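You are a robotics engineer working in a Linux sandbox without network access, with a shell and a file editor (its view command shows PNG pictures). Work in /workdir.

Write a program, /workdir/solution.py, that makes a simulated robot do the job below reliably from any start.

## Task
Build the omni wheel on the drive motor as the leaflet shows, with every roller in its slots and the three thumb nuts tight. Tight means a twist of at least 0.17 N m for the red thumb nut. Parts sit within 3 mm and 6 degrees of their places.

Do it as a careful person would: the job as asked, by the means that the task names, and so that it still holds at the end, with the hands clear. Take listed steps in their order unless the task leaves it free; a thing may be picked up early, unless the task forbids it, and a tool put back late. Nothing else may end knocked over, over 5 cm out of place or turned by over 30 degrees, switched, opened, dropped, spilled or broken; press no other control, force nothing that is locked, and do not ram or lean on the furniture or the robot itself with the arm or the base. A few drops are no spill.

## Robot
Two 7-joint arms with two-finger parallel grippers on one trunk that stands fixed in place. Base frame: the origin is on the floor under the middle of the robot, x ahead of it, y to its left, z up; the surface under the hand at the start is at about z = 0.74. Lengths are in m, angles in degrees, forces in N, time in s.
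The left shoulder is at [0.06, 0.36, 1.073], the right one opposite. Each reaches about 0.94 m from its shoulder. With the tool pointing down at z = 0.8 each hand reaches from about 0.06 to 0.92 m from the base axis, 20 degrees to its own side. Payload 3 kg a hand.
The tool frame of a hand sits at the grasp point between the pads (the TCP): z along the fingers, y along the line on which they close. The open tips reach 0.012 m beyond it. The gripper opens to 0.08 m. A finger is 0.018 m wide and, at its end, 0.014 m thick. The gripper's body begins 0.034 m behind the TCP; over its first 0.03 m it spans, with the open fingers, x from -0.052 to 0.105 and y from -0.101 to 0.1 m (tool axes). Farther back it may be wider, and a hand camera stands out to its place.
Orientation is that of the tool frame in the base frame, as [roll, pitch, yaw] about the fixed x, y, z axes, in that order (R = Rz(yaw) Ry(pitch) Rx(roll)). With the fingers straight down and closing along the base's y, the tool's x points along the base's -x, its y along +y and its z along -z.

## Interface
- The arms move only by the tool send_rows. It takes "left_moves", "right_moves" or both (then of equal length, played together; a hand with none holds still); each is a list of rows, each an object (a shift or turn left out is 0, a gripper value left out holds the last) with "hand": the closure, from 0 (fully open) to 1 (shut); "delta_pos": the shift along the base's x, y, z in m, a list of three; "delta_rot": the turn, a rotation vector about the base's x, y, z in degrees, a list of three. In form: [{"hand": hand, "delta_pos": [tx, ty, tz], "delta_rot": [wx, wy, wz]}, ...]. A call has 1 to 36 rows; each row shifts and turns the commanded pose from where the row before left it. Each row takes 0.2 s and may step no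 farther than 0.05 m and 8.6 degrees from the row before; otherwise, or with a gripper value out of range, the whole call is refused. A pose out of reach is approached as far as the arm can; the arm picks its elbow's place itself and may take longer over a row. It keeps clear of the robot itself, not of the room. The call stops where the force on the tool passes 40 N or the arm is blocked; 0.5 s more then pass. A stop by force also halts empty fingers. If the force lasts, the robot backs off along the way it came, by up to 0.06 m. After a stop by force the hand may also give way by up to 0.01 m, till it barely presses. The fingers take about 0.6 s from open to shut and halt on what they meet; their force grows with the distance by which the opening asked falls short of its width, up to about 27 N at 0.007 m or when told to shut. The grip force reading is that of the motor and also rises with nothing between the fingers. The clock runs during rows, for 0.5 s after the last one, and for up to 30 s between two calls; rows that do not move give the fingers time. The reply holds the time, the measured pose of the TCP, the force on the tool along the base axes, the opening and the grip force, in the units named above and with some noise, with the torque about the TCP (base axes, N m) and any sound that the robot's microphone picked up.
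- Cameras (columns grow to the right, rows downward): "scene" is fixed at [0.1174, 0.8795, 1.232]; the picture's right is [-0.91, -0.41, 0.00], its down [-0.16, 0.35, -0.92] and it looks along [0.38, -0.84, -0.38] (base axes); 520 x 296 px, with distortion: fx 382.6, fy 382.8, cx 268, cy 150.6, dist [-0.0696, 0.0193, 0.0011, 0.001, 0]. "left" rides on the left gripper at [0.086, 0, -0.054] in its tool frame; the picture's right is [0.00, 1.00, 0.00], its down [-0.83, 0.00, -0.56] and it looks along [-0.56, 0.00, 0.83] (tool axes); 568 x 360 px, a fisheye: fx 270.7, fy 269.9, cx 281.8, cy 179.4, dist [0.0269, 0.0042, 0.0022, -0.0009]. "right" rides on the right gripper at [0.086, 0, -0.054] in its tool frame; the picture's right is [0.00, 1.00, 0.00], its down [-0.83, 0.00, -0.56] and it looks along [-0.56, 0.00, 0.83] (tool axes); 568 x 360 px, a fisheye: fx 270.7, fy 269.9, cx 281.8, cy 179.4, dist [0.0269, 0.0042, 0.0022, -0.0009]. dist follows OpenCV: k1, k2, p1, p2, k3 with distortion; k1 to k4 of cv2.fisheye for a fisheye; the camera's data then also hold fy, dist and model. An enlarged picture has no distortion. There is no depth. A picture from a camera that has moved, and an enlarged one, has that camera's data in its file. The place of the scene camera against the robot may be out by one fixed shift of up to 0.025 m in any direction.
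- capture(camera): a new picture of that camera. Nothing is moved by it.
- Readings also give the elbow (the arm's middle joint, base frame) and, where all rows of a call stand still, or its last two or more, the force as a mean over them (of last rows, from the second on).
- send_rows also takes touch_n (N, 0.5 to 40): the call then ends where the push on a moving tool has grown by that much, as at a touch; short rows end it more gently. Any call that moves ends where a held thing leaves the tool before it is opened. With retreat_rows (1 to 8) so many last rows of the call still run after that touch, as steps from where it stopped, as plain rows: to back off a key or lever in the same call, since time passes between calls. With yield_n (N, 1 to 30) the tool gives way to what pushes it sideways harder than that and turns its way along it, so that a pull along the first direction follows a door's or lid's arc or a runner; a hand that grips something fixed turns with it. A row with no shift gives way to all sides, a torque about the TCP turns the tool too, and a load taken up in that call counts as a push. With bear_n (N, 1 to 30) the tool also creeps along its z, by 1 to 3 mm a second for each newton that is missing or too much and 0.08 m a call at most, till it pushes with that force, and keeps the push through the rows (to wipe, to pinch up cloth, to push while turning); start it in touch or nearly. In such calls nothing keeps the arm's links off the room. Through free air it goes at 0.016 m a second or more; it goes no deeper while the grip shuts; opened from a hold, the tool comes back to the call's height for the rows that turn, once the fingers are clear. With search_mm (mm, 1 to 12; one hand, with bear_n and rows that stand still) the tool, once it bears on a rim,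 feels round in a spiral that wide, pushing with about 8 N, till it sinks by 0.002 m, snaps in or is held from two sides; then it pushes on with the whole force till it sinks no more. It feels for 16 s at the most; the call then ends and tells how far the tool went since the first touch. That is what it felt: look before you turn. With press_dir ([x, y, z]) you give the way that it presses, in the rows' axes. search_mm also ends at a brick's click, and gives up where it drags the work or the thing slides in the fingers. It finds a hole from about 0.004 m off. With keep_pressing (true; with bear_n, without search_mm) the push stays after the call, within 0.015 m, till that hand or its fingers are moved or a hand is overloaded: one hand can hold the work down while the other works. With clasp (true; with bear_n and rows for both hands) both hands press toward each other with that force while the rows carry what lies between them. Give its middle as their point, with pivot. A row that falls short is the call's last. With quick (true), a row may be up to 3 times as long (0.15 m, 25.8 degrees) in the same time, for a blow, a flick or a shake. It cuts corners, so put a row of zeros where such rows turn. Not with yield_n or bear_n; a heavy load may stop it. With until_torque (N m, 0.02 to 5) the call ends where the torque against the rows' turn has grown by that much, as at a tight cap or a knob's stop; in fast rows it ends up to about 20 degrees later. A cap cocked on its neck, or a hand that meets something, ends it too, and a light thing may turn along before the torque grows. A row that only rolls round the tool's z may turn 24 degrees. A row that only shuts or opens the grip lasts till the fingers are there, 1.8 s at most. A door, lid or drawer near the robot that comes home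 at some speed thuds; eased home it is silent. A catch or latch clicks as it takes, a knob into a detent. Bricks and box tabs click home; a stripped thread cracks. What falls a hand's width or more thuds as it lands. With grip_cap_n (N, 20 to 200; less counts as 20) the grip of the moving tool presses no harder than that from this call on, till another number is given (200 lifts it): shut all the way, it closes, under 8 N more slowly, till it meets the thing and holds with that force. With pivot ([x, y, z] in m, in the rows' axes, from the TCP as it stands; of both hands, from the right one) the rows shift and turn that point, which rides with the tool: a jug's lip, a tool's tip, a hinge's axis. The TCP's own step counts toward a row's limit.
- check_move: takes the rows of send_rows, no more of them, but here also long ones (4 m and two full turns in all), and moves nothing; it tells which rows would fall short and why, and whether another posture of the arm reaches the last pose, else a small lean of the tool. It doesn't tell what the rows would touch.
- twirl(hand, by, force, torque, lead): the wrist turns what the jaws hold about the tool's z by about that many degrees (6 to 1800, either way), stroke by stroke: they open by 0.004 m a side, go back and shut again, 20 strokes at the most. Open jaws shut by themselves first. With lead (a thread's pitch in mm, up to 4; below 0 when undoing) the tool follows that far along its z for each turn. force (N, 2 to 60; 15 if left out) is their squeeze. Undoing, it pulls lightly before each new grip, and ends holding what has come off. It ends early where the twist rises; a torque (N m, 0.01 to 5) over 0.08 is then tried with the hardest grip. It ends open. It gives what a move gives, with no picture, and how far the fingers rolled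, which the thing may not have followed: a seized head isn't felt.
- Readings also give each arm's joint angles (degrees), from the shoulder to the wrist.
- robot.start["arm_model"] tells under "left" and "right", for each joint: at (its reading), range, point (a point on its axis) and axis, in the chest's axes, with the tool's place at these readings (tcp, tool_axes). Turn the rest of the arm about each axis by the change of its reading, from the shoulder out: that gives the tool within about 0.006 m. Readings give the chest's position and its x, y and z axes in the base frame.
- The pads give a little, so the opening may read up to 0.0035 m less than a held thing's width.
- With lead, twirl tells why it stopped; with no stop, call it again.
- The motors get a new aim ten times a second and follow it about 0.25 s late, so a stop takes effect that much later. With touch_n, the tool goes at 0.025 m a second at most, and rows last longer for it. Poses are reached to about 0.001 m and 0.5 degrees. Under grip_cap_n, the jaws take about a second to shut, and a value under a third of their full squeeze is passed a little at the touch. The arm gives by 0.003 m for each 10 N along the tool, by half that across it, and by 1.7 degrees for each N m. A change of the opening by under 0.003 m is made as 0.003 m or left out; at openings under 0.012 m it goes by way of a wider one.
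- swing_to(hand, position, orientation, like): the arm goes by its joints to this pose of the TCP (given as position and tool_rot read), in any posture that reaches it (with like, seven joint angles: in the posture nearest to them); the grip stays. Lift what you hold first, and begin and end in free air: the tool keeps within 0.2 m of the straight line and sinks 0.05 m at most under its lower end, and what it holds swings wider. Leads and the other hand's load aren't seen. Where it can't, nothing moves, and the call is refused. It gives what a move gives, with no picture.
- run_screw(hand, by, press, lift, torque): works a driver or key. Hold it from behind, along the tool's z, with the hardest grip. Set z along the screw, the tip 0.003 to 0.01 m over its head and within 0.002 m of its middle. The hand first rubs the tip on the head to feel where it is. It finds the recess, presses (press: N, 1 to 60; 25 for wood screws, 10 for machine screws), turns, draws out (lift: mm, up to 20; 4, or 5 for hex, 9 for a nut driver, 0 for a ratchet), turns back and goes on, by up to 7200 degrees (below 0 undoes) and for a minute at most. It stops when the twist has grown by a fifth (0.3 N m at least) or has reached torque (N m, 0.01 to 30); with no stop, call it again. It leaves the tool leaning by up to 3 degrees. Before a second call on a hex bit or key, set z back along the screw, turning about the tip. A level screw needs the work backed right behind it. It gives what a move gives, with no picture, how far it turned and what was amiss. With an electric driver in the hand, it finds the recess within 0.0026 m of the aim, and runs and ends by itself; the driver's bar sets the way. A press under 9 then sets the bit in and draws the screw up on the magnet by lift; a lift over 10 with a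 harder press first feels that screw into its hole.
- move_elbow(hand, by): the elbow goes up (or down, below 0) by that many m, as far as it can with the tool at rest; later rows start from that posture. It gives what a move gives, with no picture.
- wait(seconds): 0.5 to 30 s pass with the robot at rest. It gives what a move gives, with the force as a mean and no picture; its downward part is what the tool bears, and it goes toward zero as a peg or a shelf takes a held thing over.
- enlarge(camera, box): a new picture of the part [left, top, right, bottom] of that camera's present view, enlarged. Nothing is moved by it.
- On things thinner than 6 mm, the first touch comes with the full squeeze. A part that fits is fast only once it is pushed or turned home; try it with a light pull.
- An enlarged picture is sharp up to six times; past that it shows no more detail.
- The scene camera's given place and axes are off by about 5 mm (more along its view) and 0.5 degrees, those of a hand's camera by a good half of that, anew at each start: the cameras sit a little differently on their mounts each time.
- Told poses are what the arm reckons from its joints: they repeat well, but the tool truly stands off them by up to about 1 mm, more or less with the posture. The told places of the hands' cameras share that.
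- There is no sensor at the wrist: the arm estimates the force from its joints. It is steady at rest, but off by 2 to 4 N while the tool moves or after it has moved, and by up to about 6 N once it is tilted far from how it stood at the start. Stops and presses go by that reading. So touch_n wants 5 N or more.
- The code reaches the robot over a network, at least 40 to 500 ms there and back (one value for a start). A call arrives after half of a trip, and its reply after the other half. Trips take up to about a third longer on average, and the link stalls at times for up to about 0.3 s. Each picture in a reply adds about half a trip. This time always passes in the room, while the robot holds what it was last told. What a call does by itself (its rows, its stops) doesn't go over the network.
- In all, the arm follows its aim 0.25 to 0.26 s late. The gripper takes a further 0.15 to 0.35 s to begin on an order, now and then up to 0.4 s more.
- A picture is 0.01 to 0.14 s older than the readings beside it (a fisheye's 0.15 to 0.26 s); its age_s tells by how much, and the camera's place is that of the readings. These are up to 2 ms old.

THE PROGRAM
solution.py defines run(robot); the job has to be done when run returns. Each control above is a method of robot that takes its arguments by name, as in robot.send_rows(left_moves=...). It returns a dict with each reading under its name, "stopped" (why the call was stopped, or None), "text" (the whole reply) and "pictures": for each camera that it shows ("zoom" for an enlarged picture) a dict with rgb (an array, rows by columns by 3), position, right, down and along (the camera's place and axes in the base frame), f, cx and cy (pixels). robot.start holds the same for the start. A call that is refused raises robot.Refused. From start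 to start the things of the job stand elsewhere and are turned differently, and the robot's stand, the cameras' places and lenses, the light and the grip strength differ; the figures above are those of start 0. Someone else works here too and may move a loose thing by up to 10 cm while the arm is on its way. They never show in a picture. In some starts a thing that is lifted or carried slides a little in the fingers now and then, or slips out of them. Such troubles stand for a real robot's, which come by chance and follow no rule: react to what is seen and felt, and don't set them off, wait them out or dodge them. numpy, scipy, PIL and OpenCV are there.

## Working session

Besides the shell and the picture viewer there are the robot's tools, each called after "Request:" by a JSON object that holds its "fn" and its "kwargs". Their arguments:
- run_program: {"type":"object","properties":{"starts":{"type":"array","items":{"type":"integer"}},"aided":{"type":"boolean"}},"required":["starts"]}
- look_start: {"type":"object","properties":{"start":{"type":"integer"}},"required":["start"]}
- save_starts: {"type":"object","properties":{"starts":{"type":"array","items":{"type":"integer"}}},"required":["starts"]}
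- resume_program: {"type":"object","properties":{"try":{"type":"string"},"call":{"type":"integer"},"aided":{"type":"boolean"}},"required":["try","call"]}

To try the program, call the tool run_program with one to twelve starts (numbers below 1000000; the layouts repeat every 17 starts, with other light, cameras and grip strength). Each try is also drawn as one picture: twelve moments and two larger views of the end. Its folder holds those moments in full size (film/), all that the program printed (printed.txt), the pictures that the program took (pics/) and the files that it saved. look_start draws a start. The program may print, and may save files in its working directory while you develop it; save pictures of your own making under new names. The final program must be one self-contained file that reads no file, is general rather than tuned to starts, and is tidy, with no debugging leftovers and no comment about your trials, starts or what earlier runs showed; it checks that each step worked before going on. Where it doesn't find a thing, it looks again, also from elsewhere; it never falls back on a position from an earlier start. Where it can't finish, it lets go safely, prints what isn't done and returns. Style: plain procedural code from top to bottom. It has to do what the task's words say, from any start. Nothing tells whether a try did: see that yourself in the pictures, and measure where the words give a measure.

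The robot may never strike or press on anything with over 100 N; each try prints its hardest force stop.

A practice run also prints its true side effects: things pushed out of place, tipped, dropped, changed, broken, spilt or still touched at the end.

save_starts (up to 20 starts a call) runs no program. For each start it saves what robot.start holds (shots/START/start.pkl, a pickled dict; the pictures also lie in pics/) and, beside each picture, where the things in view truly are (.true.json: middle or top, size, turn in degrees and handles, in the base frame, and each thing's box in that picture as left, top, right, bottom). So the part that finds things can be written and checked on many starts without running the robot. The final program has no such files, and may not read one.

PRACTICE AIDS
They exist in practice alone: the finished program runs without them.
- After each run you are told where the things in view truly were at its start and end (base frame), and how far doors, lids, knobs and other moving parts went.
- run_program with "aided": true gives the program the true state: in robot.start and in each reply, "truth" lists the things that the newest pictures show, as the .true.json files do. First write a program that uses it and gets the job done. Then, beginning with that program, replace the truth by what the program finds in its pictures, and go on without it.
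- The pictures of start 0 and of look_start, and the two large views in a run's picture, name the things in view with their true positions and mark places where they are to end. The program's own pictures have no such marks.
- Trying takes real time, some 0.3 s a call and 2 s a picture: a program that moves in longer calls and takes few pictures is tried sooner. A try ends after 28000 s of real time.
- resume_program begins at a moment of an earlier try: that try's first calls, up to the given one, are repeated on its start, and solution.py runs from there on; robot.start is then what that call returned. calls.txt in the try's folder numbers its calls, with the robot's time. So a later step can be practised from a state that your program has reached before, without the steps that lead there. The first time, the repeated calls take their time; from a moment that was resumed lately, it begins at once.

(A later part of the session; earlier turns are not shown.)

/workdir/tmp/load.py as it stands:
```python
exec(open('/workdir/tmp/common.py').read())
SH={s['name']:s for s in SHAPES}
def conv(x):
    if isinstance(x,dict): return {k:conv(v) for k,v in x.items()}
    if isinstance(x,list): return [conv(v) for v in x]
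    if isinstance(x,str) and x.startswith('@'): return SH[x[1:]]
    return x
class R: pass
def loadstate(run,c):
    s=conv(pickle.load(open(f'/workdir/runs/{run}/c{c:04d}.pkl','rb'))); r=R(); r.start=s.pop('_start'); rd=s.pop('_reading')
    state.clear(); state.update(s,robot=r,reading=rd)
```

```bash
cd /workdir && cat src/25_finding.py; grep -n "" runs/027_start12/log.txt | sed -n '1,400p' | awk 'length($0)>200{print substr($0,1,200);next}{print}' | grep -v "^$" | tail -n +150 | head -80
```

```text
# ---------------------------------------------------------------- finding things in a picture

WOOD = np.array([185, 156, 121], np.float32)


def ramp(values, low, high):
    return np.clip((values - low) / (high - low), 0, 1).astype(np.float32)


def balanced(image):
    """The picture with its colours scaled so that the wooden table top has its usual colour."""
    red, green, blue = np.moveaxis(image + 4, -1, 0)
    wood = (np.abs(green / red - 0.87) < 0.13) & (np.abs(blue / green - 0.73) < 0.12) & (red > 90)
    return image * (WOOD / np.median(image[wood], 0)) if wood.mean() > 0.02 else image


def colour_map(image, colour):
    """How well each pixel of a balanced picture has the named colour, from 0 to 1."""
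    red, green, blue = np.moveaxis(image + 4, -1, 0)
    neutral = ramp(np.abs(red - blue) / (red + blue), 0.16, 0.1) * ramp(np.abs(red - green) / (red + green), 0.1, 0.06)
    light = WOOD[0]
    return {"blue": lambda: ramp((blue - red) / (blue + red), 0.2, 0.34) * ramp(blue, 22, 36),
            "red": lambda: ramp(green / red, 0.44, 0.34) * ramp(red, 28, 40),
            "brass": lambda: ramp(blue / green, 0.65, 0.55) * ramp(green / red, 0.52, 0.6),
            "orange": lambda: ramp(green / red, 0.74, 0.66) * ramp(blue / red, 0.52, 0.44),
            "grey": lambda: neutral * ramp(green / light, 0.8, 0.66),
            "white": lambda: neutral * ramp(green / light, 0.66, 0.8),
            "metal": lambda: neutral * ramp(green / light, 0.3, 0.45)}[colour]()


def plan_of(view, centre, half, grain, hiding):
    """The picture laid flat on the level plane through a centre, the mask of what is seen there, and the places."""
    steps = np.arange(-round(half / grain), round(half / grain) + 1) * grain
    places = centre + np.stack(np.meshgrid(steps, steps, [0.0]), -1)[:, :, 0]
    pixels = project(view, places)
    blur = 0.4 * grain * pixels_per_metre(view, centre)
    image = balanced(cv2.GaussianBlur(view["image"], (0, 0), blur) if blur > 0.8 else view["image"])
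    return sample(image, pixels), sample(unhidden(view, hiding), pixels), places


def cast(view, points, centre):
    """Where points appear in a plan, relative to its centre."""
    return (on_plane(view, project(view, points), centre[2]) - centre)[:, :2]


def correlate(field, kernel):
    return cv2.filter2D(field.astype(np.float32), -1, kernel.astype(np.float32), borderType=cv2.BORDER_CONSTANT)


def match_edges(view, outlines, centre, half, grain, hiding, colour=None):
    """The best match among outlines, given about the centre: its score, its number and where the centre goes."""
    image, seen, places = plan_of(view, centre, half, grain, hiding)
    dx, dy = (cv2.Sobel(image, cv2.CV_32F, a, 1 - a) / 8 for a in (1, 0))
    field = np.sum((dx + 1j * dy) ** 2, 2) / (np.sum(dx ** 2 + dy ** 2, 2) + 60) * seen
    gate = 1.0
    if colour:
        size = round(0.06 / grain) | 1
        gate = ramp(cv2.blur(colour_map(image, colour) * seen, (size, size)), 0.2, 0.4)
    best = (0.0, 0, centre)
    for number, (points, _, tangents) in enumerate(outlines):
        flat = cast(view, centre + points, centre)
        along = (cast(view, centre + points + 1e-4 * tangents, centre) - flat) @ [1, 1j]
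        reach = int(np.abs(flat).max() / grain) + 2
        kernel = np.zeros((2 * reach + 1,) * 2, complex)
        cells = np.round(flat / grain).astype(int) + reach
        np.add.at(kernel, (cells[:, 1], cells[:, 0]), -(along / np.abs(along)) ** 2 / len(points))
        scores = (correlate(field.real, kernel.real) + correlate(field.imag, kernel.imag)) * gate
        peak = np.unravel_index(scores.argmax(), scores.shape)
        if scores[peak] > best[0]:
            best = (scores[peak], number, places[peak])
    return best


def footprint(view, z):
    """Middle and half width of what a picture shows of a level plane."""
    size = view["image"].shape[0]
    corners = on_plane(view, [[0, 0], [0, size], [size, 0], [size, size]], z)
    corners[:, :2] = np.clip(corners[:, :2], view["pose"][0][:2] - 0.42, view["pose"][0][:2] + 0.42)
    return (corners.min(0) + corners.max(0)) / 2, np.ptp(corners, axis=0).max() / 2


def is_close(view, point):
    """Whether a picture shows enough detail at a point to tell how a thing lies there."""
    return pixels_per_metre(view, point) > 1100


def match_flat(view, shape, centre, half, lean, hiding):
    """The best match of a plate or the ring that leans by this rotation: its score and its pose."""
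    frames = [lean @ rot_z(angle) for angle in range(0, 60, 3)]
    score, number, place = match_edges(view, [tuple(part @ frame.T for part in shape["edges"]) for frame in frames],
                                       centre, half, 0.0014, hiding, shape["colour"])
    return score, (place, frames[number])


def find_flat(view, shape, floor, half, hiding):
    """A plate or the ring on a floor of this middle and half width, as a list of at most one (quality, pose)."""
    centre = floor + shape["height"] * UP
    score, guess = match_flat(view, shape, centre, half, np.eye(3), hiding)
    if score < 0.52:
        return []
    pose, quality = fit(view, shape, guess, (0.003, 0.003, 1, 3), 0.002, hiding)
    if quality < 0.9 and is_close(view, pose[0]):
        pose, quality = fit_closely(view, shape, pose, (0.004, 0.01, 8, 4), 0.003, hiding)
    return [(quality, no_lower(view, pose, centre[2]))] if quality > 0.6 else []


def find_leaning(view, shape, floor, half, hiding):
    """Like find_flat, for a plate or the ring that leans up from the floor."""
    level = floor[2] + shape["height"]
    score, rough = match_flat(view, shape, np.r_[floor[:2], level + 0.01], half, np.eye(3), hiding)
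    if score < 0.2:
        return []
    matches = []
    for lean, count in ((0, 1), (12, 6), (24, 10), (36, 14), (48, 18)):
        centre = on_plane(view, project(view, rough[0]), level + 0.008 + shape["radius"] * np.sin(np.radians(lean)))
        matches += [match_flat(view, shape, centre, shape["radius"] + 0.04, turn(np.radians(lean) * direction(360 * k / count)), hiding)
                    for k in range(count)]
    fits = [fit_closely(view, shape, guess, (0.004, 0.01, 8, 4), 0.003, hiding)
            for _, guess in sorted(matches, key=lambda match: -match[0])[:4]]
    return [(quality, no_lower(view, pose, level)) for pose, quality in fits if quality > 0.72]


def body_masks(view, shape, poses, middle, grain):
    """A small thing at these poses about a place in a plan: masks of its body, and kernels that favour a clear band around it."""
    reach = round(0.048 / grain)
    bodies, kernels = np.zeros((len(poses), 2 * reach + 1, 2 * reach + 1), np.uint8), []
    for body, pose in zip(bodies, poses):
        for cloud in shape["body"]:
            flat = cast(view, middle + placed(pose, cloud), middle)
            cv2.fillConvexPoly(body, cv2.convexHull(np.round(flat / grain + reach).astype(np.int32)), 1)
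        band = cv2.dilate(body, np.ones((7, 7), np.uint8)) - body
        if lean_of(pose[1][:, 2]) < 10:
            cv2.circle(body, (reach, reach), round(shape["bore"] / grain), 0, -1)
        kernels.append(body / body.sum() - 0.6 * band / band.sum())
    return bodies, kernels


def find_tumbled(view, near, hiding):
    """The nut close to a pose, whichever way it has fallen: its pose and the fit's quality."""
    head = placed(near, -0.005 * UP)
    fits = [fit(view, NUT, (head + 0.005 * frame[:, 2], frame), (0.004, 0.006, 15, 8), 0.004, hiding)
            for lean in range(15, 180, 30) for frame in tipped(lean)[::4]]
    return max(fits, key=lambda result: evidence(view, NUT, *result))


def find_small(view, shape, floor, half, hiding):
    """All rollers, nuts or bushes on a floor, by their colour and then their edges, as a list of (quality, pose)."""
    grain = 0.001
    image, seen, places = plan_of(view, floor + shape["height"] * UP, half, grain, hiding)
    tinted = colour_map(image, shape["colour"]) * seen
    found = []
    for left, top, width, height, area in cv2.connectedComponentsWithStats((tinted > 0.5).astype(np.uint8))[2][1:]:
        if area < 60 or max(width, height) > 150:
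            continue
        window = np.s_[max(0, top - 12):top + height + 12, max(0, left - 12):left + width + 12]
        middle = places[top + height // 2, left + width // 2]
        rests = [[((z - shape["height"]) * UP, frame) for frame in frames]
                 for z, frames in shape["rests"][:None if is_close(view, middle) else 1]]
        masks = [body_masks(view, shape, poses, middle, grain) for poses in rests]
        remainder = tinted[window].copy()
        for _ in range(4):
            options = []
            for poses, (bodies, kernels) in zip(rests, masks):
                scores = np.array([correlate(remainder, kernel) for kernel in kernels])
                number, row, column = np.unravel_index(scores.argmax(), scores.shape)
                if scores[number, row, column] >= 0.33:
                    guess = (places[window][row, column] + poses[number][0], poses[number][1])
                    pose, quality = fit(view, shape, guess, (0.003, 0.002, 0.3, 8), 0.003, hiding)
                    shift = np.float32([[1, 0, column - len(bodies[0]) // 2], [0, 1, row - len(bodies[0]) // 2]])
                    options.append((quality, no_lower(view, pose, guess[0][2]), cv2.warpAffine(bodies[number], shift, remainder.shape[::-1])))
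            if not options:
                break
            quality, pose, taken = max(options, key=lambda option: evidence(view, shape, option[1], option[0]))
            remainder[taken > 0] = 0
            if shape is NUT and quality <= 0.74 and is_close(view, middle):
                pose, quality = find_tumbled(view, pose, hiding)
                pose = no_lower(view, pose, floor[2])
            if quality > 0.74 and all(apart(pose[0], other[0]) > 0.015 for _, other in found):
                found.append((quality, pose))
    return found


def find_leaflet(view):
    """Pose of the leaflet's foot: the middle of its lower edge, with x pointing behind it."""
    grain = 0.003
    centre, half = footprint(view, TABLE)
    image, seen, places = plan_of(view, centre, half + 0.06, grain, ())
    paper = (colour_map(image, "metal") - 0.5) * seen
    steps = np.arange(-90, 91) * grain
    grid = np.stack(np.meshgrid(steps, steps, [0.0]), -1)[:, :, 0]
    best = (0.0, None)
    for angle in np.arange(-24, 25, 1.5):
        behind, across, _ = np.moveaxis(np.abs(grid @ rot_z(angle) - [-1, 0, 0]) - [1, 0, 0], -1, 0)
        inside = (behind > 0) & (behind < 0.04) & (across < LEAFLET_HALF)
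        outside = (behind > -0.015) & (behind < 0.025) & (across < LEAFLET_HALF + 0.04) & ~inside
        scores = correlate(paper, inside / inside.sum() - outside / outside.sum())
        peak = np.unravel_index(scores.argmax(), scores.shape)
        if scores[peak] > best[0]:
            best = (scores[peak], (places[peak], rot_z(angle)))
    return best[1] if best[0] > 0.45 else None


def find_motor(view, hiding):
    """Rough pose of the motor by its square base; which way the studs stand is left open."""
    centre, half = footprint(view, TABLE + BASE_TOP)
    angles = np.arange(0, 90, 3)
    score, number, place = match_edges(view, [turned(BASE_EDGES, angle) for angle in angles],
                                       centre, half, 0.0014, hiding, "metal")
    return (place - BASE_TOP * UP, rot_z(angles[number])) if score > 0.45 else None


def match_pose(view, shape, guess, turns):
    """The pose of the motor or of a plate within 0.11 m of a guess, trying these turns of it: the score and the pose."""
    frames = [rot_z(angle) @ guess[1] for angle in turns]
    middle = FLANGE_TOP * UP * (shape is MOTOR)
    outlines = []
    for frame in frames:
        points, normals, tangents = shape["outline"](placed(inverse((guess[0], frame)), view["pose"][0]))
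        outlines.append((points @ frame.T - middle, normals @ frame.T, tangents @ frame.T))
    score, number, place = match_edges(view, outlines, guess[0] + middle, 0.11, 0.0008, ())
    return score, (place - middle, frames[number])


150: 559.9 c384   ! send_rows  | heard: thud
151: 564.4 c387   shut 0.0 19.1 [-0.7, 1.9, 2.5]
152: 564.4 c387 INJECTED blue roller at [ 460.6 -285.1  901.1] d 389 opening 0.0
153: 564.4 c387 TROUBLE Trying again: injected drop
154: 565.9 c388 SEARCH
155: 570.2 c392 note v63 lacking [('blue', 1)] loose 12
156: 582.1 c399 note v64 lacking [('blue', 1)] loose 12
157: 600.6 c406 note v65 lacking [('blue', 1)] loose 12
158: 610.7 c410 note v66 lacking [] loose 13
159: 610.7 c410   thing lean 90 penalty 0.0 
160: 610.7 c410 PICK blue roller right cost 3.05 [ 326.  -208.3  752.5] d 324 lean 30 yaw -32 w 0.038 [ 22.  16.   0. 155.  44.  36.  12.]
161: 619.8 c414   fit v67 blue roller q=0.98 [-3.4 -0.8 -0.6] mm [-0.1  0.   0.1] deg
162: 623.2 c417   fit v68 blue roller q=0.98 [-0.8 -0.2  0.6] mm [ 0.1 -0.1  0. ] deg
163: 626.0 c418   feel  [-0.   0.5  0.1] mm [-0.   0.   0.1] deg F [-3.1, 1.8, 2.4]
164: 629.5 c421   shut 0.0369 24.3 [-3.8, 1.0, 2.4]
165: 637.8 c428   fit v69 blue roller q=0.89 [-0.9  0.3 -0. ] mm [-2.   1.  -3.1] deg
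166: 637.8 c428   fit v69 grey star plate q=0.95 [-0.6  0.5  0.3] mm [-0.1 -0.5  0.3] deg
167: 641.4 c431   fit v70 blue roller q=0.91 [-0.2 -0.3  0. ] mm [ 1.4 -0.8  2.3] deg
168: 643.4 c432   feel  [-0.4 -0.2  0. ] mm [ 0.  -0.1  0. ] deg F [-3.3, 1.6, 0.3]
169: 647.9 c436   feel  [-0.4  0.9 -0.4] mm [0.3 0.1 0.1] deg F [-3.4, 3.7, 1.7]
170: 647.9 c436   lowered load-seat [-0.4  0.9  0.6] mm [0.3 0.1 0.1] deg held [ 1.  -0.6 -0.1] mm [ 0.8 -0.1  0.4] deg
171: 652.9 c441   fit v71 blue roller q=0.98 [ 0.  -0.1 -0.1] mm [ 0.5 -0.3  0.8] deg
172: 652.9 c441   thing lean 90 penalty 0.3333333333333333 
173: 652.9 c441 PICK-ASIDE blue roller right cost 1.81 [531.   91.6 752.5] d 113 lean 20 yaw -34 w 0.025 [40. 47.  0. 95. 27. 47. 54.]
174: 659.0 c445   fit v72 blue roller q=0.99 [-3.7 -0.4 -0.4] mm [-0.4 -0.6  0.2] deg
175: 662.4 c448   fit v73 blue roller q=0.93 [-0.3 -0.1  1. ] mm [0.6 0.8 0.1] deg
176: 665.3 c449   feel  [-0.6  0.  -0.1] mm [-0.2 -0.3 -0.1] deg F [-0.9, 2.6, 2.2]
177: 667.5 c451   shut 0.0236 23.9 [-1.4, 3.7, 1.5]
178: 670.2 c453 SET_ASIDE
179: 674.3 c456   fit v74 blue roller q=0.91 [ 0.5 -0.6  0.4] mm [ 1.1 -0.6 -0.2] deg
180: 679.1 c458   feel TOUCH [-0.5 -0.1  0.7] mm [ 0.  -0.2  0.2] deg F [-2.6, 0.5, 0.5]
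181: 684.1 c463   fit v75 blue roller q=0.91 [-0.8  0.9  0.3] mm [ 1.1 -0.6  0.1] deg
182: 684.1 c463 CHECK_WHEEL
183: 690.3 c467   fit v76 grey star plate q=0.94 [ 0.7 -0.8  0.1] mm [ 0.5 -0.2  0.1] deg
184: 690.3 c467   fit v76 blue roller q=0.98 [ 0.4 -0.8 -2.3] mm [-7.1 -0.9 -0.1] deg
185: 690.3 c467   fit v76 blue roller q=0.90 [ 2.6  0.3 -3.3] mm [1.1 0.7 0.6] deg
186: 690.3 c467   fit v76 blue roller q=0.98 [ 1.7  1.6 -1.7] mm [-3.   2.  -1.5] deg
187: 690.3 c467   fit v76 blue roller q=0.95 [ 0.1  1.8 -2. ] mm [ 0.   0.4 -0.4] deg
188: 690.3 c467   fit v76 blue roller q=0.98 [-0.5  1.5 -2.1] mm [2.5 2.8 0.3] deg
189: 690.3 c467   fit v76 blue roller q=1.00 [-0.9 -0.2 -2.1] mm [0.4 0.3 0.5] deg
190: 690.3 c467   thing lean 0 penalty 0.0 
191: 690.3 c467 PICK orange star plate right cost 2.44 [519.2 299.8 768. ] d 222 lean 0 yaw -145 w 0.072 [  56.   66.    0.   59.   -0.   55. -159.]
192: 698.4 c471   fit v77 orange star plate q=1.00 [-2.9 -0.4 -0.7] mm [-0.2  0.4  0.1] deg
193: 701.8 c474   fit v78 orange star plate q=1.00 [-0.1  0.7 -0.1] mm [-0.  0. -0.] deg
194: 704.6 c475   feel  [-0.  -0.  -0.2] mm [-0.   0.1 -0.1] deg F [-2.3, 2.6, 1.1]
195: 706.4 c476   shut 0.0694 23.7 [-3.3, 3.1, 1.5]
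196: 713.1 c481   fit v79 orange star plate q=0.94 [0.5 2.3 0.5] mm [-0.2  0.4 -0.3] deg
197: 715.8 c484   fit v80 orange star plate q=0.96 [-0. -0.  0.] mm [ 0. -0.  0.] deg
198: 717.6 c485   feel  [ 0.3 -0.1  0.1] mm [0.1 0.  0.1] deg F [-2.1, 2.0, -1.2]
199: 719.1 c486   feel TOUCH [ 0.2  0.4 51. ] mm [0.1 0.  0.1] deg F [-1.6, 2.0, -0.3]
200: 719.1 c486 WIGGLE
201: 726.3 c488   feel TOUCH [ 0.2  1.3 20.7] mm [-0.1  0.2  0.4] deg F [-1.6, 5.1, -0.9]
202: 726.3 c488 WIGGLE
203: 733.1 c490   feel TOUCH [-0.3  1.1  1.1] mm [ 0.2 -0.   0.4] deg F [-3.3, 5.9, -1.1]
204: 733.1 c490   lowered load-seat [-0.5  1.2  1.2] mm [ 0.2 -0.   0.4] deg held [ 1.4 -0.5  0.6] mm [ 0.4 -0.7  0.2] deg
205: 738.1 c495   fit v81 orange star plate q=0.99 [-0.5  0.7 -0.6] mm [-0.6 -0.1  0.3] deg
206: 738.1 c495   thing lean 89 penalty 0.0 
207: 738.1 c495 PICK blue roller right cost 2.63 [ 321.6 -179.1  752.8] d 297 lean 18 yaw 150 w 0.038 [  34.   14.    0.  159.   50.   22. -165.]
208: 743.2 c499   fit v82 blue roller q=0.98 [-0.2  0.1 -0.6] mm [-1.3  0.8  0.1] deg
209: 746.6 c502   fit v83 blue roller q=0.98 [0.5 0.1 0.3] mm [-0.1  0.1  0.1] deg
210: 749.4 c503   feel  [ 0.8  0.3 -0.1] mm [ 0.3 -0.1 -0.1] deg F [-1.8, 1.6, 1.6]
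211: 751.8 c505   shut 0.0369 24.3 [-2.2, 1.9, 0.8]
212: 758.0 c510   fit v84 blue roller q=1.00 [ 0.3  0.2 -0.3] mm [-0.1 -0.   0.4] deg
213: 758.0 c510   fit v84 orange star plate q=0.97 [-0.2  0.4  0.1] mm [-0.3  0.5  0.3] deg
214: 761.0 c513   fit v85 blue roller q=1.00 [ 0.1 -0.   0.1] mm [-0.1 -0.  -0. ] deg
215: 762.6 c514   feel  [ 0.  -0.3 -0.5] mm [-0.3  0.  -0.1] deg F [-1.3, 2.2, 2.1]
216: 766.9 c518   feel  [0.2 0.5 0.2] mm [ 0.2  0.1 -0.1] deg F [-2.6, 1.4, 2.0]
217: 766.9 c518   lowered load-seat [0.2 0.5 0.5] mm [ 0.2  0.1 -0.1] deg held [ 0.6 -0.6 -0. ] mm [-0.1 -0.2 -0.1] deg
218: 771.9 c523   fit v86 blue roller q=0.95 [-0.  -0.3  0.6] mm [-0.5  0.  -0.2] deg
219: 771.9 c523   thing lean 90 penalty 0.0 
220: 771.9 c523 PICK blue roller right cost 2.71 [227.5 -99.9 752.5] d 278 lean 30 yaw 171 w 0.038 [  49.   16.    0.  155.   47.   36. -166.]
221: 776.9 c527   fit v87 blue roller q=0.97 [-4.  -0.9 -0.2] mm [-0.4  0.1 -0.1] deg
222: 780.2 c530   fit v88 blue roller q=0.88 [ 0.5  0.5 -0.1] mm [0.1 0.  0.3] deg
223: 783.2 c531   feel  [ 0.4 -0.1 -0.6] mm [-0.2 -0.1 -0.2] deg F [-2.7, 4.6, 1.5]
224: 787.6 c535   shut 0.0369 23.8 [-2.4, 3.7, 1.1]
225: 794.2 c540   fit v89 blue roller q=1.00 [-0.5  1.7 -1.3] mm [ 0.  -0.1 -0.1] deg
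226: 794.2 c540   fit v89 orange star plate q=0.97 [-0.7 -0.6  0.1] mm [0.2 0.4 0.1] deg
227: 797.0 c543   fit v90 blue roller q=1.00 [ 0.1 -0.2  0.2] mm [ 0.1 -0.2 -0.2] deg
228: 798.8 c544   feel  [-0.7  0.4 -0.1] mm [-0.2  0.  -0.1] deg F [-2.4, 0.4, -0.7]
229: 803.4 c548   feel  [ 0.3 -0.5  0.2] mm [-0.  -0.1  0.1] deg F [-3.7, 2.3, 2.5]
```

```bash
cd /workdir && awk 'length($0)>190{print substr($0,1,190);next}{print}' runs/027_start12/log.txt | sed -n '229,290p'; cat tmp/vs.py; cat dev/hooks.py | head -80
```

```text
 803.4 c548   feel  [ 0.3 -0.5  0.2] mm [-0.  -0.1  0.1] deg F [-3.7, 2.3, 2.5]
 803.4 c548   lowered load-seat [ 0.3 -0.5  0.2] mm [-0.  -0.1  0.1] deg held [-1.5 -0.6  1.3] mm [0.3 0.1 0.7] deg
 808.9 c553   fit v91 blue roller q=0.94 [ 0.1 -0.6  0.6] mm [-0.2  0.2  0.1] deg
 808.9 c553   thing lean 90 penalty 0.0 
 808.9 c553 PICK blue roller right cost 2.89 [ 358.6 -279.3  752.5] d 385 lean 30 yaw 95 w 0.038 [ 23.  15.   0. 157. -60.  33. -14.]
 813.8 c557   fit v92 blue roller q=0.48 [-1.3 -1.7  4.5] mm [ 0.3 -6.4 -4.2] deg
 813.8 c557 TROUBLE Trying again: the blue roller is not where it was
 816.5 c558 SEARCH
 820.4 c562 note v93 lacking [] loose 9
 820.4 c562   thing lean 90 penalty 0.0 
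 820.4 c562 PICK blue roller right cost 2.75 [ 357.5 -280.4  752.5] d 387 lean 18 yaw 91 w 0.038 [ 14.  13.   0. 160. -58.  21. -19.]
 826.8 c566   fit v94 blue roller q=0.47 [-0.2 -0.5  4.1] mm [ 0.4 -6.8  5.5] deg
 826.8 c566 TROUBLE Trying again: the blue roller is not where it was
 829.3 c567 SEARCH
 833.7 c571 note v95 lacking [] loose 9
 833.7 c571   thing lean 90 penalty 0.0 
 833.7 c571 PICK blue roller right cost 3.02 [ 256.7 -253.8  752.5] d 390 lean 30 yaw 54 w 0.038 [ 33.  11.   0. 164. -19.  34.  -3.]
 839.6 c575   fit v96 blue roller q=1.00 [-0.6 -0.9 -0.4] mm [ 0.1  0.2 -0. ] deg
 842.9 c578   fit v97 blue roller q=0.98 [ 0.1 -0.6  0.5] mm [0.1 0.1 0.2] deg
 845.7 c579   feel  [-0.  -0.8  0.2] mm [-0.2 -0.1  0.2] deg F [-2.8, 2.0, 1.2]
 849.2 c582   shut 0.0369 24.1 [-2.7, 1.3, 0.5]
 854.9 c587   fit v98 blue roller q=0.23 [-2.5 -6.  -1.7] mm [-0.1 -0.9 -5.4] deg
 854.9 c587   fit v98 blue roller q=1.00 [ 0.3  0.1 -0.6] mm [-0.1 -0.2 -0.4] deg
 854.9 c587   fit v98 orange star plate q=0.98 [-0.4 -0.4  0.3] mm [ 0.4 -0.1  0.1] deg
 858.0 c590   fit v99 blue roller q=1.00 [-0.  -0.1  0.1] mm [0. 0. 0.] deg
 859.8 c591   feel  [-0.3  0.  -0.2] mm [ 0.1  0.3 -0.1] deg F [-1.9, 1.8, 2.4]
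 861.5 c592   feel  [ 0.5 -0.2  0. ] mm [ 0.2 -0.1  0.3] deg F [-2.2, 1.6, 3.1]
 861.5 c592   lowered load-seat [ 0.6 -0.1  0. ] mm [ 0.2 -0.1  0.3] deg held [ 7.1 -0.6  3.8] mm [0.3 0.  0. ] deg
 866.5 c597   fit v100 blue roller q=0.92 [0.6 0.  0.5] mm [0.  0.  0.1] deg
 866.5 c597   thing lean 90 penalty 0.0 
 866.5 c597 PICK blue roller right cost 2.78 [ 357.9 -280.5  752.7] d 386 lean 30 yaw 92 w 0.038 [ 23.  15.   0. 157. -57.  34. -14.]
 871.0 c601   fit v101 blue roller q=0.48 [-0.4 -0.2  4.2] mm [ 0.2 -7.5 -0.5] deg
 871.0 c601 TROUBLE Trying again: the blue roller is not where it was
 873.6 c602 SEARCH
 877.3 c606 note v102 lacking [] loose 8
 877.3 c606   thing lean 90 penalty 0.0 
 877.3 c606 PICK blue roller right cost 2.86 [ 357.2 -280.6  752.5] d 386 lean 8 yaw 91 w 0.038 [  7.  13.   0. 163. -58.   9. -26.]
 883.5 c610   fit v103 blue roller q=0.46 [ 0.1 -0.   4.9] mm [ 0.7 -7.1  9.6] deg
 883.5 c610 TROUBLE Trying again: the blue roller is not where it was
 885.8 c611 SEARCH
 890.0 c615 note v104 lacking [] loose 8
 890.0 c615   thing lean 90 penalty 0.0 
 890.0 c615 PICK blue roller right cost 3.05 [ 357.3 -279.4  752.5] d 385 lean 18 yaw -84 w 0.038 [ 18.  13.   0. 160.  81.  18.  22.]
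 897.0 c619   fit v105 blue roller q=0.48 [ 0.  -1.3  4.8] mm [ 0.2 -5.4 -6.2] deg
 897.0 c619 TROUBLE Trying again: the blue roller is not where it was
 899.6 c620 SEARCH
 904.4 c624 note v106 lacking [] loose 8
 904.4 c624   thing lean 90 penalty 0.0 
 904.4 c624 PICK blue roller right cost 3.16 [ 358.3 -280.   753.9] d 386 lean 18 yaw 97 w 0.038 [  18.   13.    0.  160.   79.   18. -157.]
 912.2 c628   fit v107 blue roller q=0.45 [-1.8 -0.3  3.3] mm [ 0.7 -1.6 21.4] deg
 912.2 c628 TROUBLE Trying again: the blue roller is not where it was
 914.8 c629 SEARCH
 920.7 c633 note v108 lacking [] loose 8
 920.7 c633   thing lean 90 penalty 0.0 
 920.7 c633 PICK blue roller left cost 3.50 [ 357.9 -279.1  752.7] d 385 lean 0 yaw -81 w 0.038 [ 65.  51.   0.  86.   0.  42. -16.]
 935.5 c640   fit v109 blue roller q=0.50 [-0.9 -2.6  3.3] mm [ -0.3   1.2 -19.6] deg
 935.5 c640 TROUBLE Trying again: the blue roller is not where it was
 938.1 c641 SEARCH
 943.1 c645 note v110 lacking [] loose 8
 943.1 c645   thing lean 90 penalty 0.0 
 943.1 c645 PICK blue roller left cost 3.31 [ 356.9 -280.8  753.7] d 387 lean 18 yaw -87 w 0.038 [ 66.  47.   0. 100.  23.  17. -43.]
 950.1 c649   fit v111 blue roller q=0.54 [-0.3  1.3  6.1] mm [  0.6   3.5 -28.1] deg
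exec(open('/workdir/tmp/load.py').read())
import time
def vstate(run,n):
    v=loadview(run,n); cs=sorted(glob.glob(f'/workdir/runs/{run}/c*.pkl')); loadstate(run,int(cs[-1][-8:-4])) if cs else None
    bare=state.get('bare',[]); state.update(conv(v['state'])); state['bare']=bare; return v


import pickle as _pk, os as _os, base64 as _b64, zlib as _z, time as _t
np.set_printoptions(precision=1, suppress=True, linewidth=200)
_n = [0]; _calls = [0]; _log = open('log.txt', 'w')
def say(*a):
    _log.write('%6.1f c%d ' % (state['reading']['time_s'], _calls[0]) + ' '.join(map(str, a)) + '\n'); _log.flush()
_print = print
def print(*a):
    say('TROUBLE' if not a[0].startswith('The wheel') else '', *a)
    if a[0].startswith('Not done'): _print('Not done')
def _wrap(name):
    def deco(f):
        old = globals()[name]
        globals()[name] = lambda *a, **k: f(old, *a, **k)
    return deco
def _rel(p, q):
    return '%s mm %s deg' % ((p[0] - q[0]) * 1000, Rotation.from_matrix(p[1] @ q[1].T).as_rotvec(degrees=True))
@_wrap('look')
def _(old, hand, points):
    v = old(hand, points); _calls[0] += 1
    d = dict(v); d['image'] = np.clip(np.round(v['image']), 0, 255).astype(np.uint8); d['side'] = hand; d['time'] = state['reading']['time_s']
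    d['opening'] = opening(hand); d['mount'] = state['mount'][hand].copy(); d['points'] = np.asarray(points); d['state'] = _snap(False)
    d['image'] = cv2.imencode('.jpg', d['image'], [cv2.IMWRITE_JPEG_QUALITY, 97, cv2.IMWRITE_JPEG_SAMPLING_FACTOR, cv2.IMWRITE_JPEG_SAMPLING_FACTOR_444])[1]
    d['hand'] = []
    _pk.dump(d, open('v%03d.pkl' % _n[0], 'wb')); v['n'] = _n[0]; _n[0] += 1
    return v
@_wrap('command')
def _(old, name, **k):
    r = old(name, **k)
    _calls[0] += 1
    extra = ' / '.join(l for l in r['text'].split('\n') if not l.startswith(('left', 'right', 'chest', 'time_s', 'stopped')))
    if (r['stopped'] and 'until_torque' not in k and 'touch_n' not in k) or extra.strip() or (r['stopped'] and 'touch_n' in k and 'changed by' not in r['stopped']):
        say('  !', name, (r['stopped'] or '')[:200], '|', extra[:200])
    return r
@_wrap('fit_closely')
def _(old, view, shape, guess, *a, **k):
    p, q = old(view, shape, guess, *a, **k)
    say('  fit v%s %s q=%.2f' % (view.get('n'), shape['name'], q), _rel(p, guess))
    _pk.dump((shape['name'], guess, p, q), open('f%03d.pkl' % view.get('n'), 'ab'))
    return p, q
@_wrap('take_note')
def _(old, view):
    old(view)
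    say('note v%d' % view['n'], 'lacking', [(s['colour'], lacking(s)) for s in SHAPES if lacking(s)], 'loose', len(state['things']))
@_wrap('feel')
def _(old, hand, pose, *a, **k):
    r = old(hand, pose, *a, **k); say('  feel', 'TOUCH' if r else '', _rel(tool(hand), pose), 'F', state['reading'][hand + '_wrist_force']); return r
@_wrap('set_fingers')
def _(old, hand, w):
    r = old(hand, w)
    if w == 0: say('  shut', r, state['reading'][hand + '_gripper_force'], state['reading'][hand + '_wrist_force'])
    return r
@_wrap('pick')
def _(old, c):
    g = tool_at(c['pose'], c['way']['held'])
    say('PICK' if c['tries'] > 0 else 'PICK-ASIDE', c['thing']['shape']['name'], c['hand'], 'cost %.2f' % c['cost'], c['pose'][0] * 1000, 'd %.0f' % (1000 * apart(c['pose'][0], state['motor'][0])), 'lean %.0f yaw %.0f' % (lean_of(g[1][:, 2]), heading(-g[1][:, 0])), 'w', c['way']['width'], postures(c['hand'], [g])[0][0].round())
    return old(c)
@_wrap('lower')
def _(old, hand, seat, entry):
    try: old(hand, seat, entry)
    finally: l = state['load'][hand]; say('  lowered', 'load-seat', _rel(compose(tool(hand), l['held']), seat), 'held', _rel(l['held'], l['way']['held']))
@_wrap('roll')
def _(old, hand, angle, *a, **k):
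    q = joint_angles(hand)[6]; r = old(hand, angle, *a, **k)
    if k: say('  roll', angle, k, 'STOP' if r else 'free', 'turned %.0f' % abs(joint_angles(hand)[6] - q))
    return r
@_wrap('grip_nut')
def _(old, hand, nut):
    old(hand, nut); say('  nut z %.1f' % (1000 * nut['pose'][0][2]), hand, joint_angles(hand).round())
@_wrap('calibrate')
def _(old, h):
    old(h); say('CAL', h, state['mount'][h][:3] * 1000, np.degrees(state['mount'][h][3:]), state['motor'][0] * 1000, '%.1f' % heading(state['motor'][1][:, 0]))
for _name in ('wiggle', 'press_home', 'check_wheel', 'seat_plate', 'tighten', 'set_aside', 'search', 'withdraw'):
    def _f(old, *a, _name=_name, **k):
        say(_name.upper()); return old(*a, **k)
    _wrap(_name)(_f)
@_wrap('advance')
def _(old):
    _pk.dump(_snap(), open('c%04d.pkl' % _calls[0], 'wb'))
```

```bash
cd /workdir && cat tmp/sh.py | head -40; python3 tmp/sh.py 027_start12 92 93 94 101 103 109; cat src/20_vision.py
```

```text
# usage: sh.py run n n n ... [-r raw] : views with fits overlaid
import sys,os
exec(open('/workdir/tmp/common.py').read())
args=[a for a in sys.argv[1:] if not a.startswith('-')]
SH={s['name']:s for s in SHAPES+(MOTOR,)}
ims=[];run=None
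for a in args:
    if not a.isdigit(): run=a; continue
    n=int(a); v=loadview(run,n); im=v['rgb'].copy()
    fn=f'/workdir/runs/{run}/f{n:03d}.pkl'
    if os.path.exists(fn) and '-r' not in sys.argv:
        f=open(fn,'rb')
        while True:
            try: name,g,p,q=pickle.load(f)
            except EOFError: break
            for pose,col in ((g,(0,255,0)),(p,(255,0,255))):
                if col[1] and '-g' not in sys.argv: continue
                pts=SH[name]['outline'](placed(inverse(pose),v['pose'][0]))[0]
                overlay(v,placed(pose,pts),im=im,col=col)
    cv2.putText(im,f'{run} v{n}',(5,18),0,0.55,(255,255,0),2); ims.append(im)
save(ims,'m1',min(3,len(ims)))
# ---------------------------------------------------------------- fitting outlines to pictures

def project(view, points):
    local = (np.asarray(points) - view["pose"][0]) @ view["pose"][1]
    return view["centre"] + view["f"] * local[..., :2] / np.maximum(local[..., 2:], 1e-3)


def on_plane(view, pixels, z):
    """Where the rays through these pixels meet a level plane."""
    flat = (np.asarray(pixels, float) - view["centre"]) / view["f"]
    rays = np.concatenate([flat, np.ones_like(flat[..., :1])], -1) @ view["pose"][1].T
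    return view["pose"][0] + rays * (z - view["pose"][0][2]) / np.minimum(rays[..., 2:], -0.05)


def no_lower(view, pose, z):
    """A pose drawn up along its line of sight if it lies lower than it can: one picture tells distances least well."""
    return on_plane(view, project(view, pose[0]), max(pose[0][2], z)), pose[1]


def sample(image, pixels):
    pixels = np.asarray(pixels, np.float32)
    grid = pixels if pixels.ndim == 3 else pixels[None]
    values = cv2.remap(image, grid[..., 0], grid[..., 1], cv2.INTER_LINEAR, borderMode=cv2.BORDER_CONSTANT)
    return values if pixels.ndim == 3 else values[0]


def silhouette(view, cloud):
    return cv2.convexHull(np.round(np.clip(project(view, cloud), -4000, 4000)).astype(np.int32))


def unhidden(view, clouds):
    """Mask of the pixels that neither the hand nor one of these convex clouds covers."""
    mask = np.zeros(view["image"].shape[:2], np.uint8)
    mask[3:-3, 3:-3] = 1
    for cloud in list(clouds) + view["hand"]:
        if ((cloud - view["pose"][0]) @ view["pose"][1][:, 2]).min() > 0.005:
            cv2.fillConvexPoly(mask, silhouette(view, cloud), 0)
    return cv2.erode(mask, np.ones((5, 5), np.uint8))


def find_edges(view, points, normals, tangents, reach, tint):
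    """For each outline point the nearest strong edge across it: pixel, unit normal and whether one was found.

    With a tint (weights of red, green and blue) only edges count at which that tint fades outward.
    """
    pixels = project(view, points)
    along = project(view, points + 1e-4 * tangents) - pixels
    along /= np.linalg.norm(along, axis=1, keepdims=True) + 1e-12
    across = np.c_[along[:, 1], -along[:, 0]]
    across *= np.where(np.sum(across * (project(view, points + 1e-4 * normals) - pixels), 1) < 0, -1, 1)[:, None]
    steps = np.arange(-reach - 1, reach + 1.01, 0.5)
    lines = pixels[:, None] + steps[None, :, None] * across[:, None]
    profile = sum(sample(view["image"], lines + k * along[:, None]) for k in (-1.5, 0, 1.5)) / 3
    slope = profile[:, 3:] - profile[:, :-3]
    steps = (steps[3:] + steps[:-3]) / 2
    strength = np.linalg.norm(slope, axis=2) if tint is None else np.maximum(-slope @ np.array(tint), 0)
    middle = strength[:, 1:-1]
    peaks = (middle >= strength[:, :-2]) & (middle > strength[:, 2:]) & (middle > 3.0)
    score = np.where(peaks, np.sqrt(middle) * np.exp(-0.5 * (steps[1:-1] / reach) ** 2), 0)
    best, rows = score.argmax(1) + 1, np.arange(len(points))
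    a, b, c = strength[rows, best - 1], strength[rows, best], strength[rows, best + 1]
    offset = steps[best] + np.clip(0.25 * (a - c) / np.minimum(a - 2 * b + c, -1e-6), -0.25, 0.25)
    return pixels + offset[:, None] * across, across, score.max(1) > 0


def visible_outline(view, shape, pose, mask):
    outline = (pixels_per_metre(view, pose[0]) > 5000 and shape.get("sharp outline")) or shape["outline"]
    points, normals, tangents = outline(placed(inverse(pose), view["pose"][0]))
    if len(points):
        seen = sample(mask, project(view, placed(pose, points))) > 0
        points, normals, tangents = points[seen], normals[seen], tangents[seen]
    return points, normals, tangents


def match_outline(view, shape, pose, mask, reach):
    """Outline points of the shape with the edges found for them, and how many were looked for."""
    points, normals, tangents = visible_outline(view, shape, pose, mask)
    if len(points) < 12:
        return np.zeros((0, 3)), np.zeros((0, 2)), np.zeros((0, 2)), 1
    pixels, across, found = find_edges(view, placed(pose, points), normals @ pose[1].T, tangents @ pose[1].T,
                                       np.ceil(reach), shape.get("tint"))
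    return points[found], pixels[found], across[found], len(points)


def misfit(view, pose, match):
    points, pixels, across, _ = match
    return np.sum((project(view, placed(pose, points)) - pixels) * across, 1)


def pixels_per_metre(view, point):
    return view["f"] / max(0.02, (point - view["pose"][0]) @ view["pose"][1][:, 2])


def softened(errors):
    """Residuals whose squares grow slowly for outliers."""
    return np.sign(errors) * np.sqrt(np.log1p(errors ** 2))


def spans(view, point, reach):
    """Shrinking distances in pixels within which to look for edges."""
    density = pixels_per_metre(view, point)
    last = max(2.0, 0.0004 * density)
    return np.r_[np.geomspace(max(last, reach * density), last, 5), last]


def agreement(view, pose, match, span):
    return np.sum(np.abs(misfit(view, pose, match)) < 0.45 * span) / match[3]


def evidence(view, shape, pose, quality):
    """Outline points that speak for a pose less those that speak against it: a measure for rival ways to lie."""
    return (2 * quality - 1) * len(shape["outline"](placed(inverse(pose), view["pose"][0]))[0])


def fit(view, shape, guess, spread, reach=0.003, hiding=()):
    """Pose of a shape from its edges, and the share of its outline that agrees with the picture.

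    spread: how far the guess may be off, as (sideways, in height, in lean, in heading).
    """
    sideways, height, lean, head = spread
    scale = np.array([sideways, sideways, height, np.radians(lean), np.radians(lean), np.radians(head)])
    mask = unhidden(view, hiding)

    def moved(x):
        return guess[0] + x[:3] * scale[:3], turn(x[3:] * scale[3:]) @ guess[1]

    def cost(x):
        return np.r_[softened(4 * misfit(view, moved(x), match) / span), x]

    x = np.zeros(6)
    for span in spans(view, guess[0], reach):
        match = match_outline(view, shape, moved(x), mask, span)
        x = least_squares(cost, x, method="lm", max_nfev=60).x
    return moved(x), agreement(view, moved(x), match, span)


def fit_closely(view, shape, guess, spread, reach, hiding=()):
    """A fit that starts anew from other distances and reaches until the outline agrees."""
    eye = view["pose"][0]
    best = fit(view, shape, guess, spread, reach, hiding)
    ray = (best[0][0] - eye) / np.linalg.norm(best[0][0] - eye)
    nearest = eye + ray * ((guess[0] - eye) @ ray)
    starts = [(nearest + depth * ray, 0.0008) for depth in (0.0, 0.004, -0.004)] + [(guess[0], reach / 3), (guess[0], 2 * reach)]
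    for position, span in starts:
        if best[1] < 0.95:
            best = max(best, fit(view, shape, (position, guess[1]), spread, span, hiding), key=lambda result: result[1])
    return best
```

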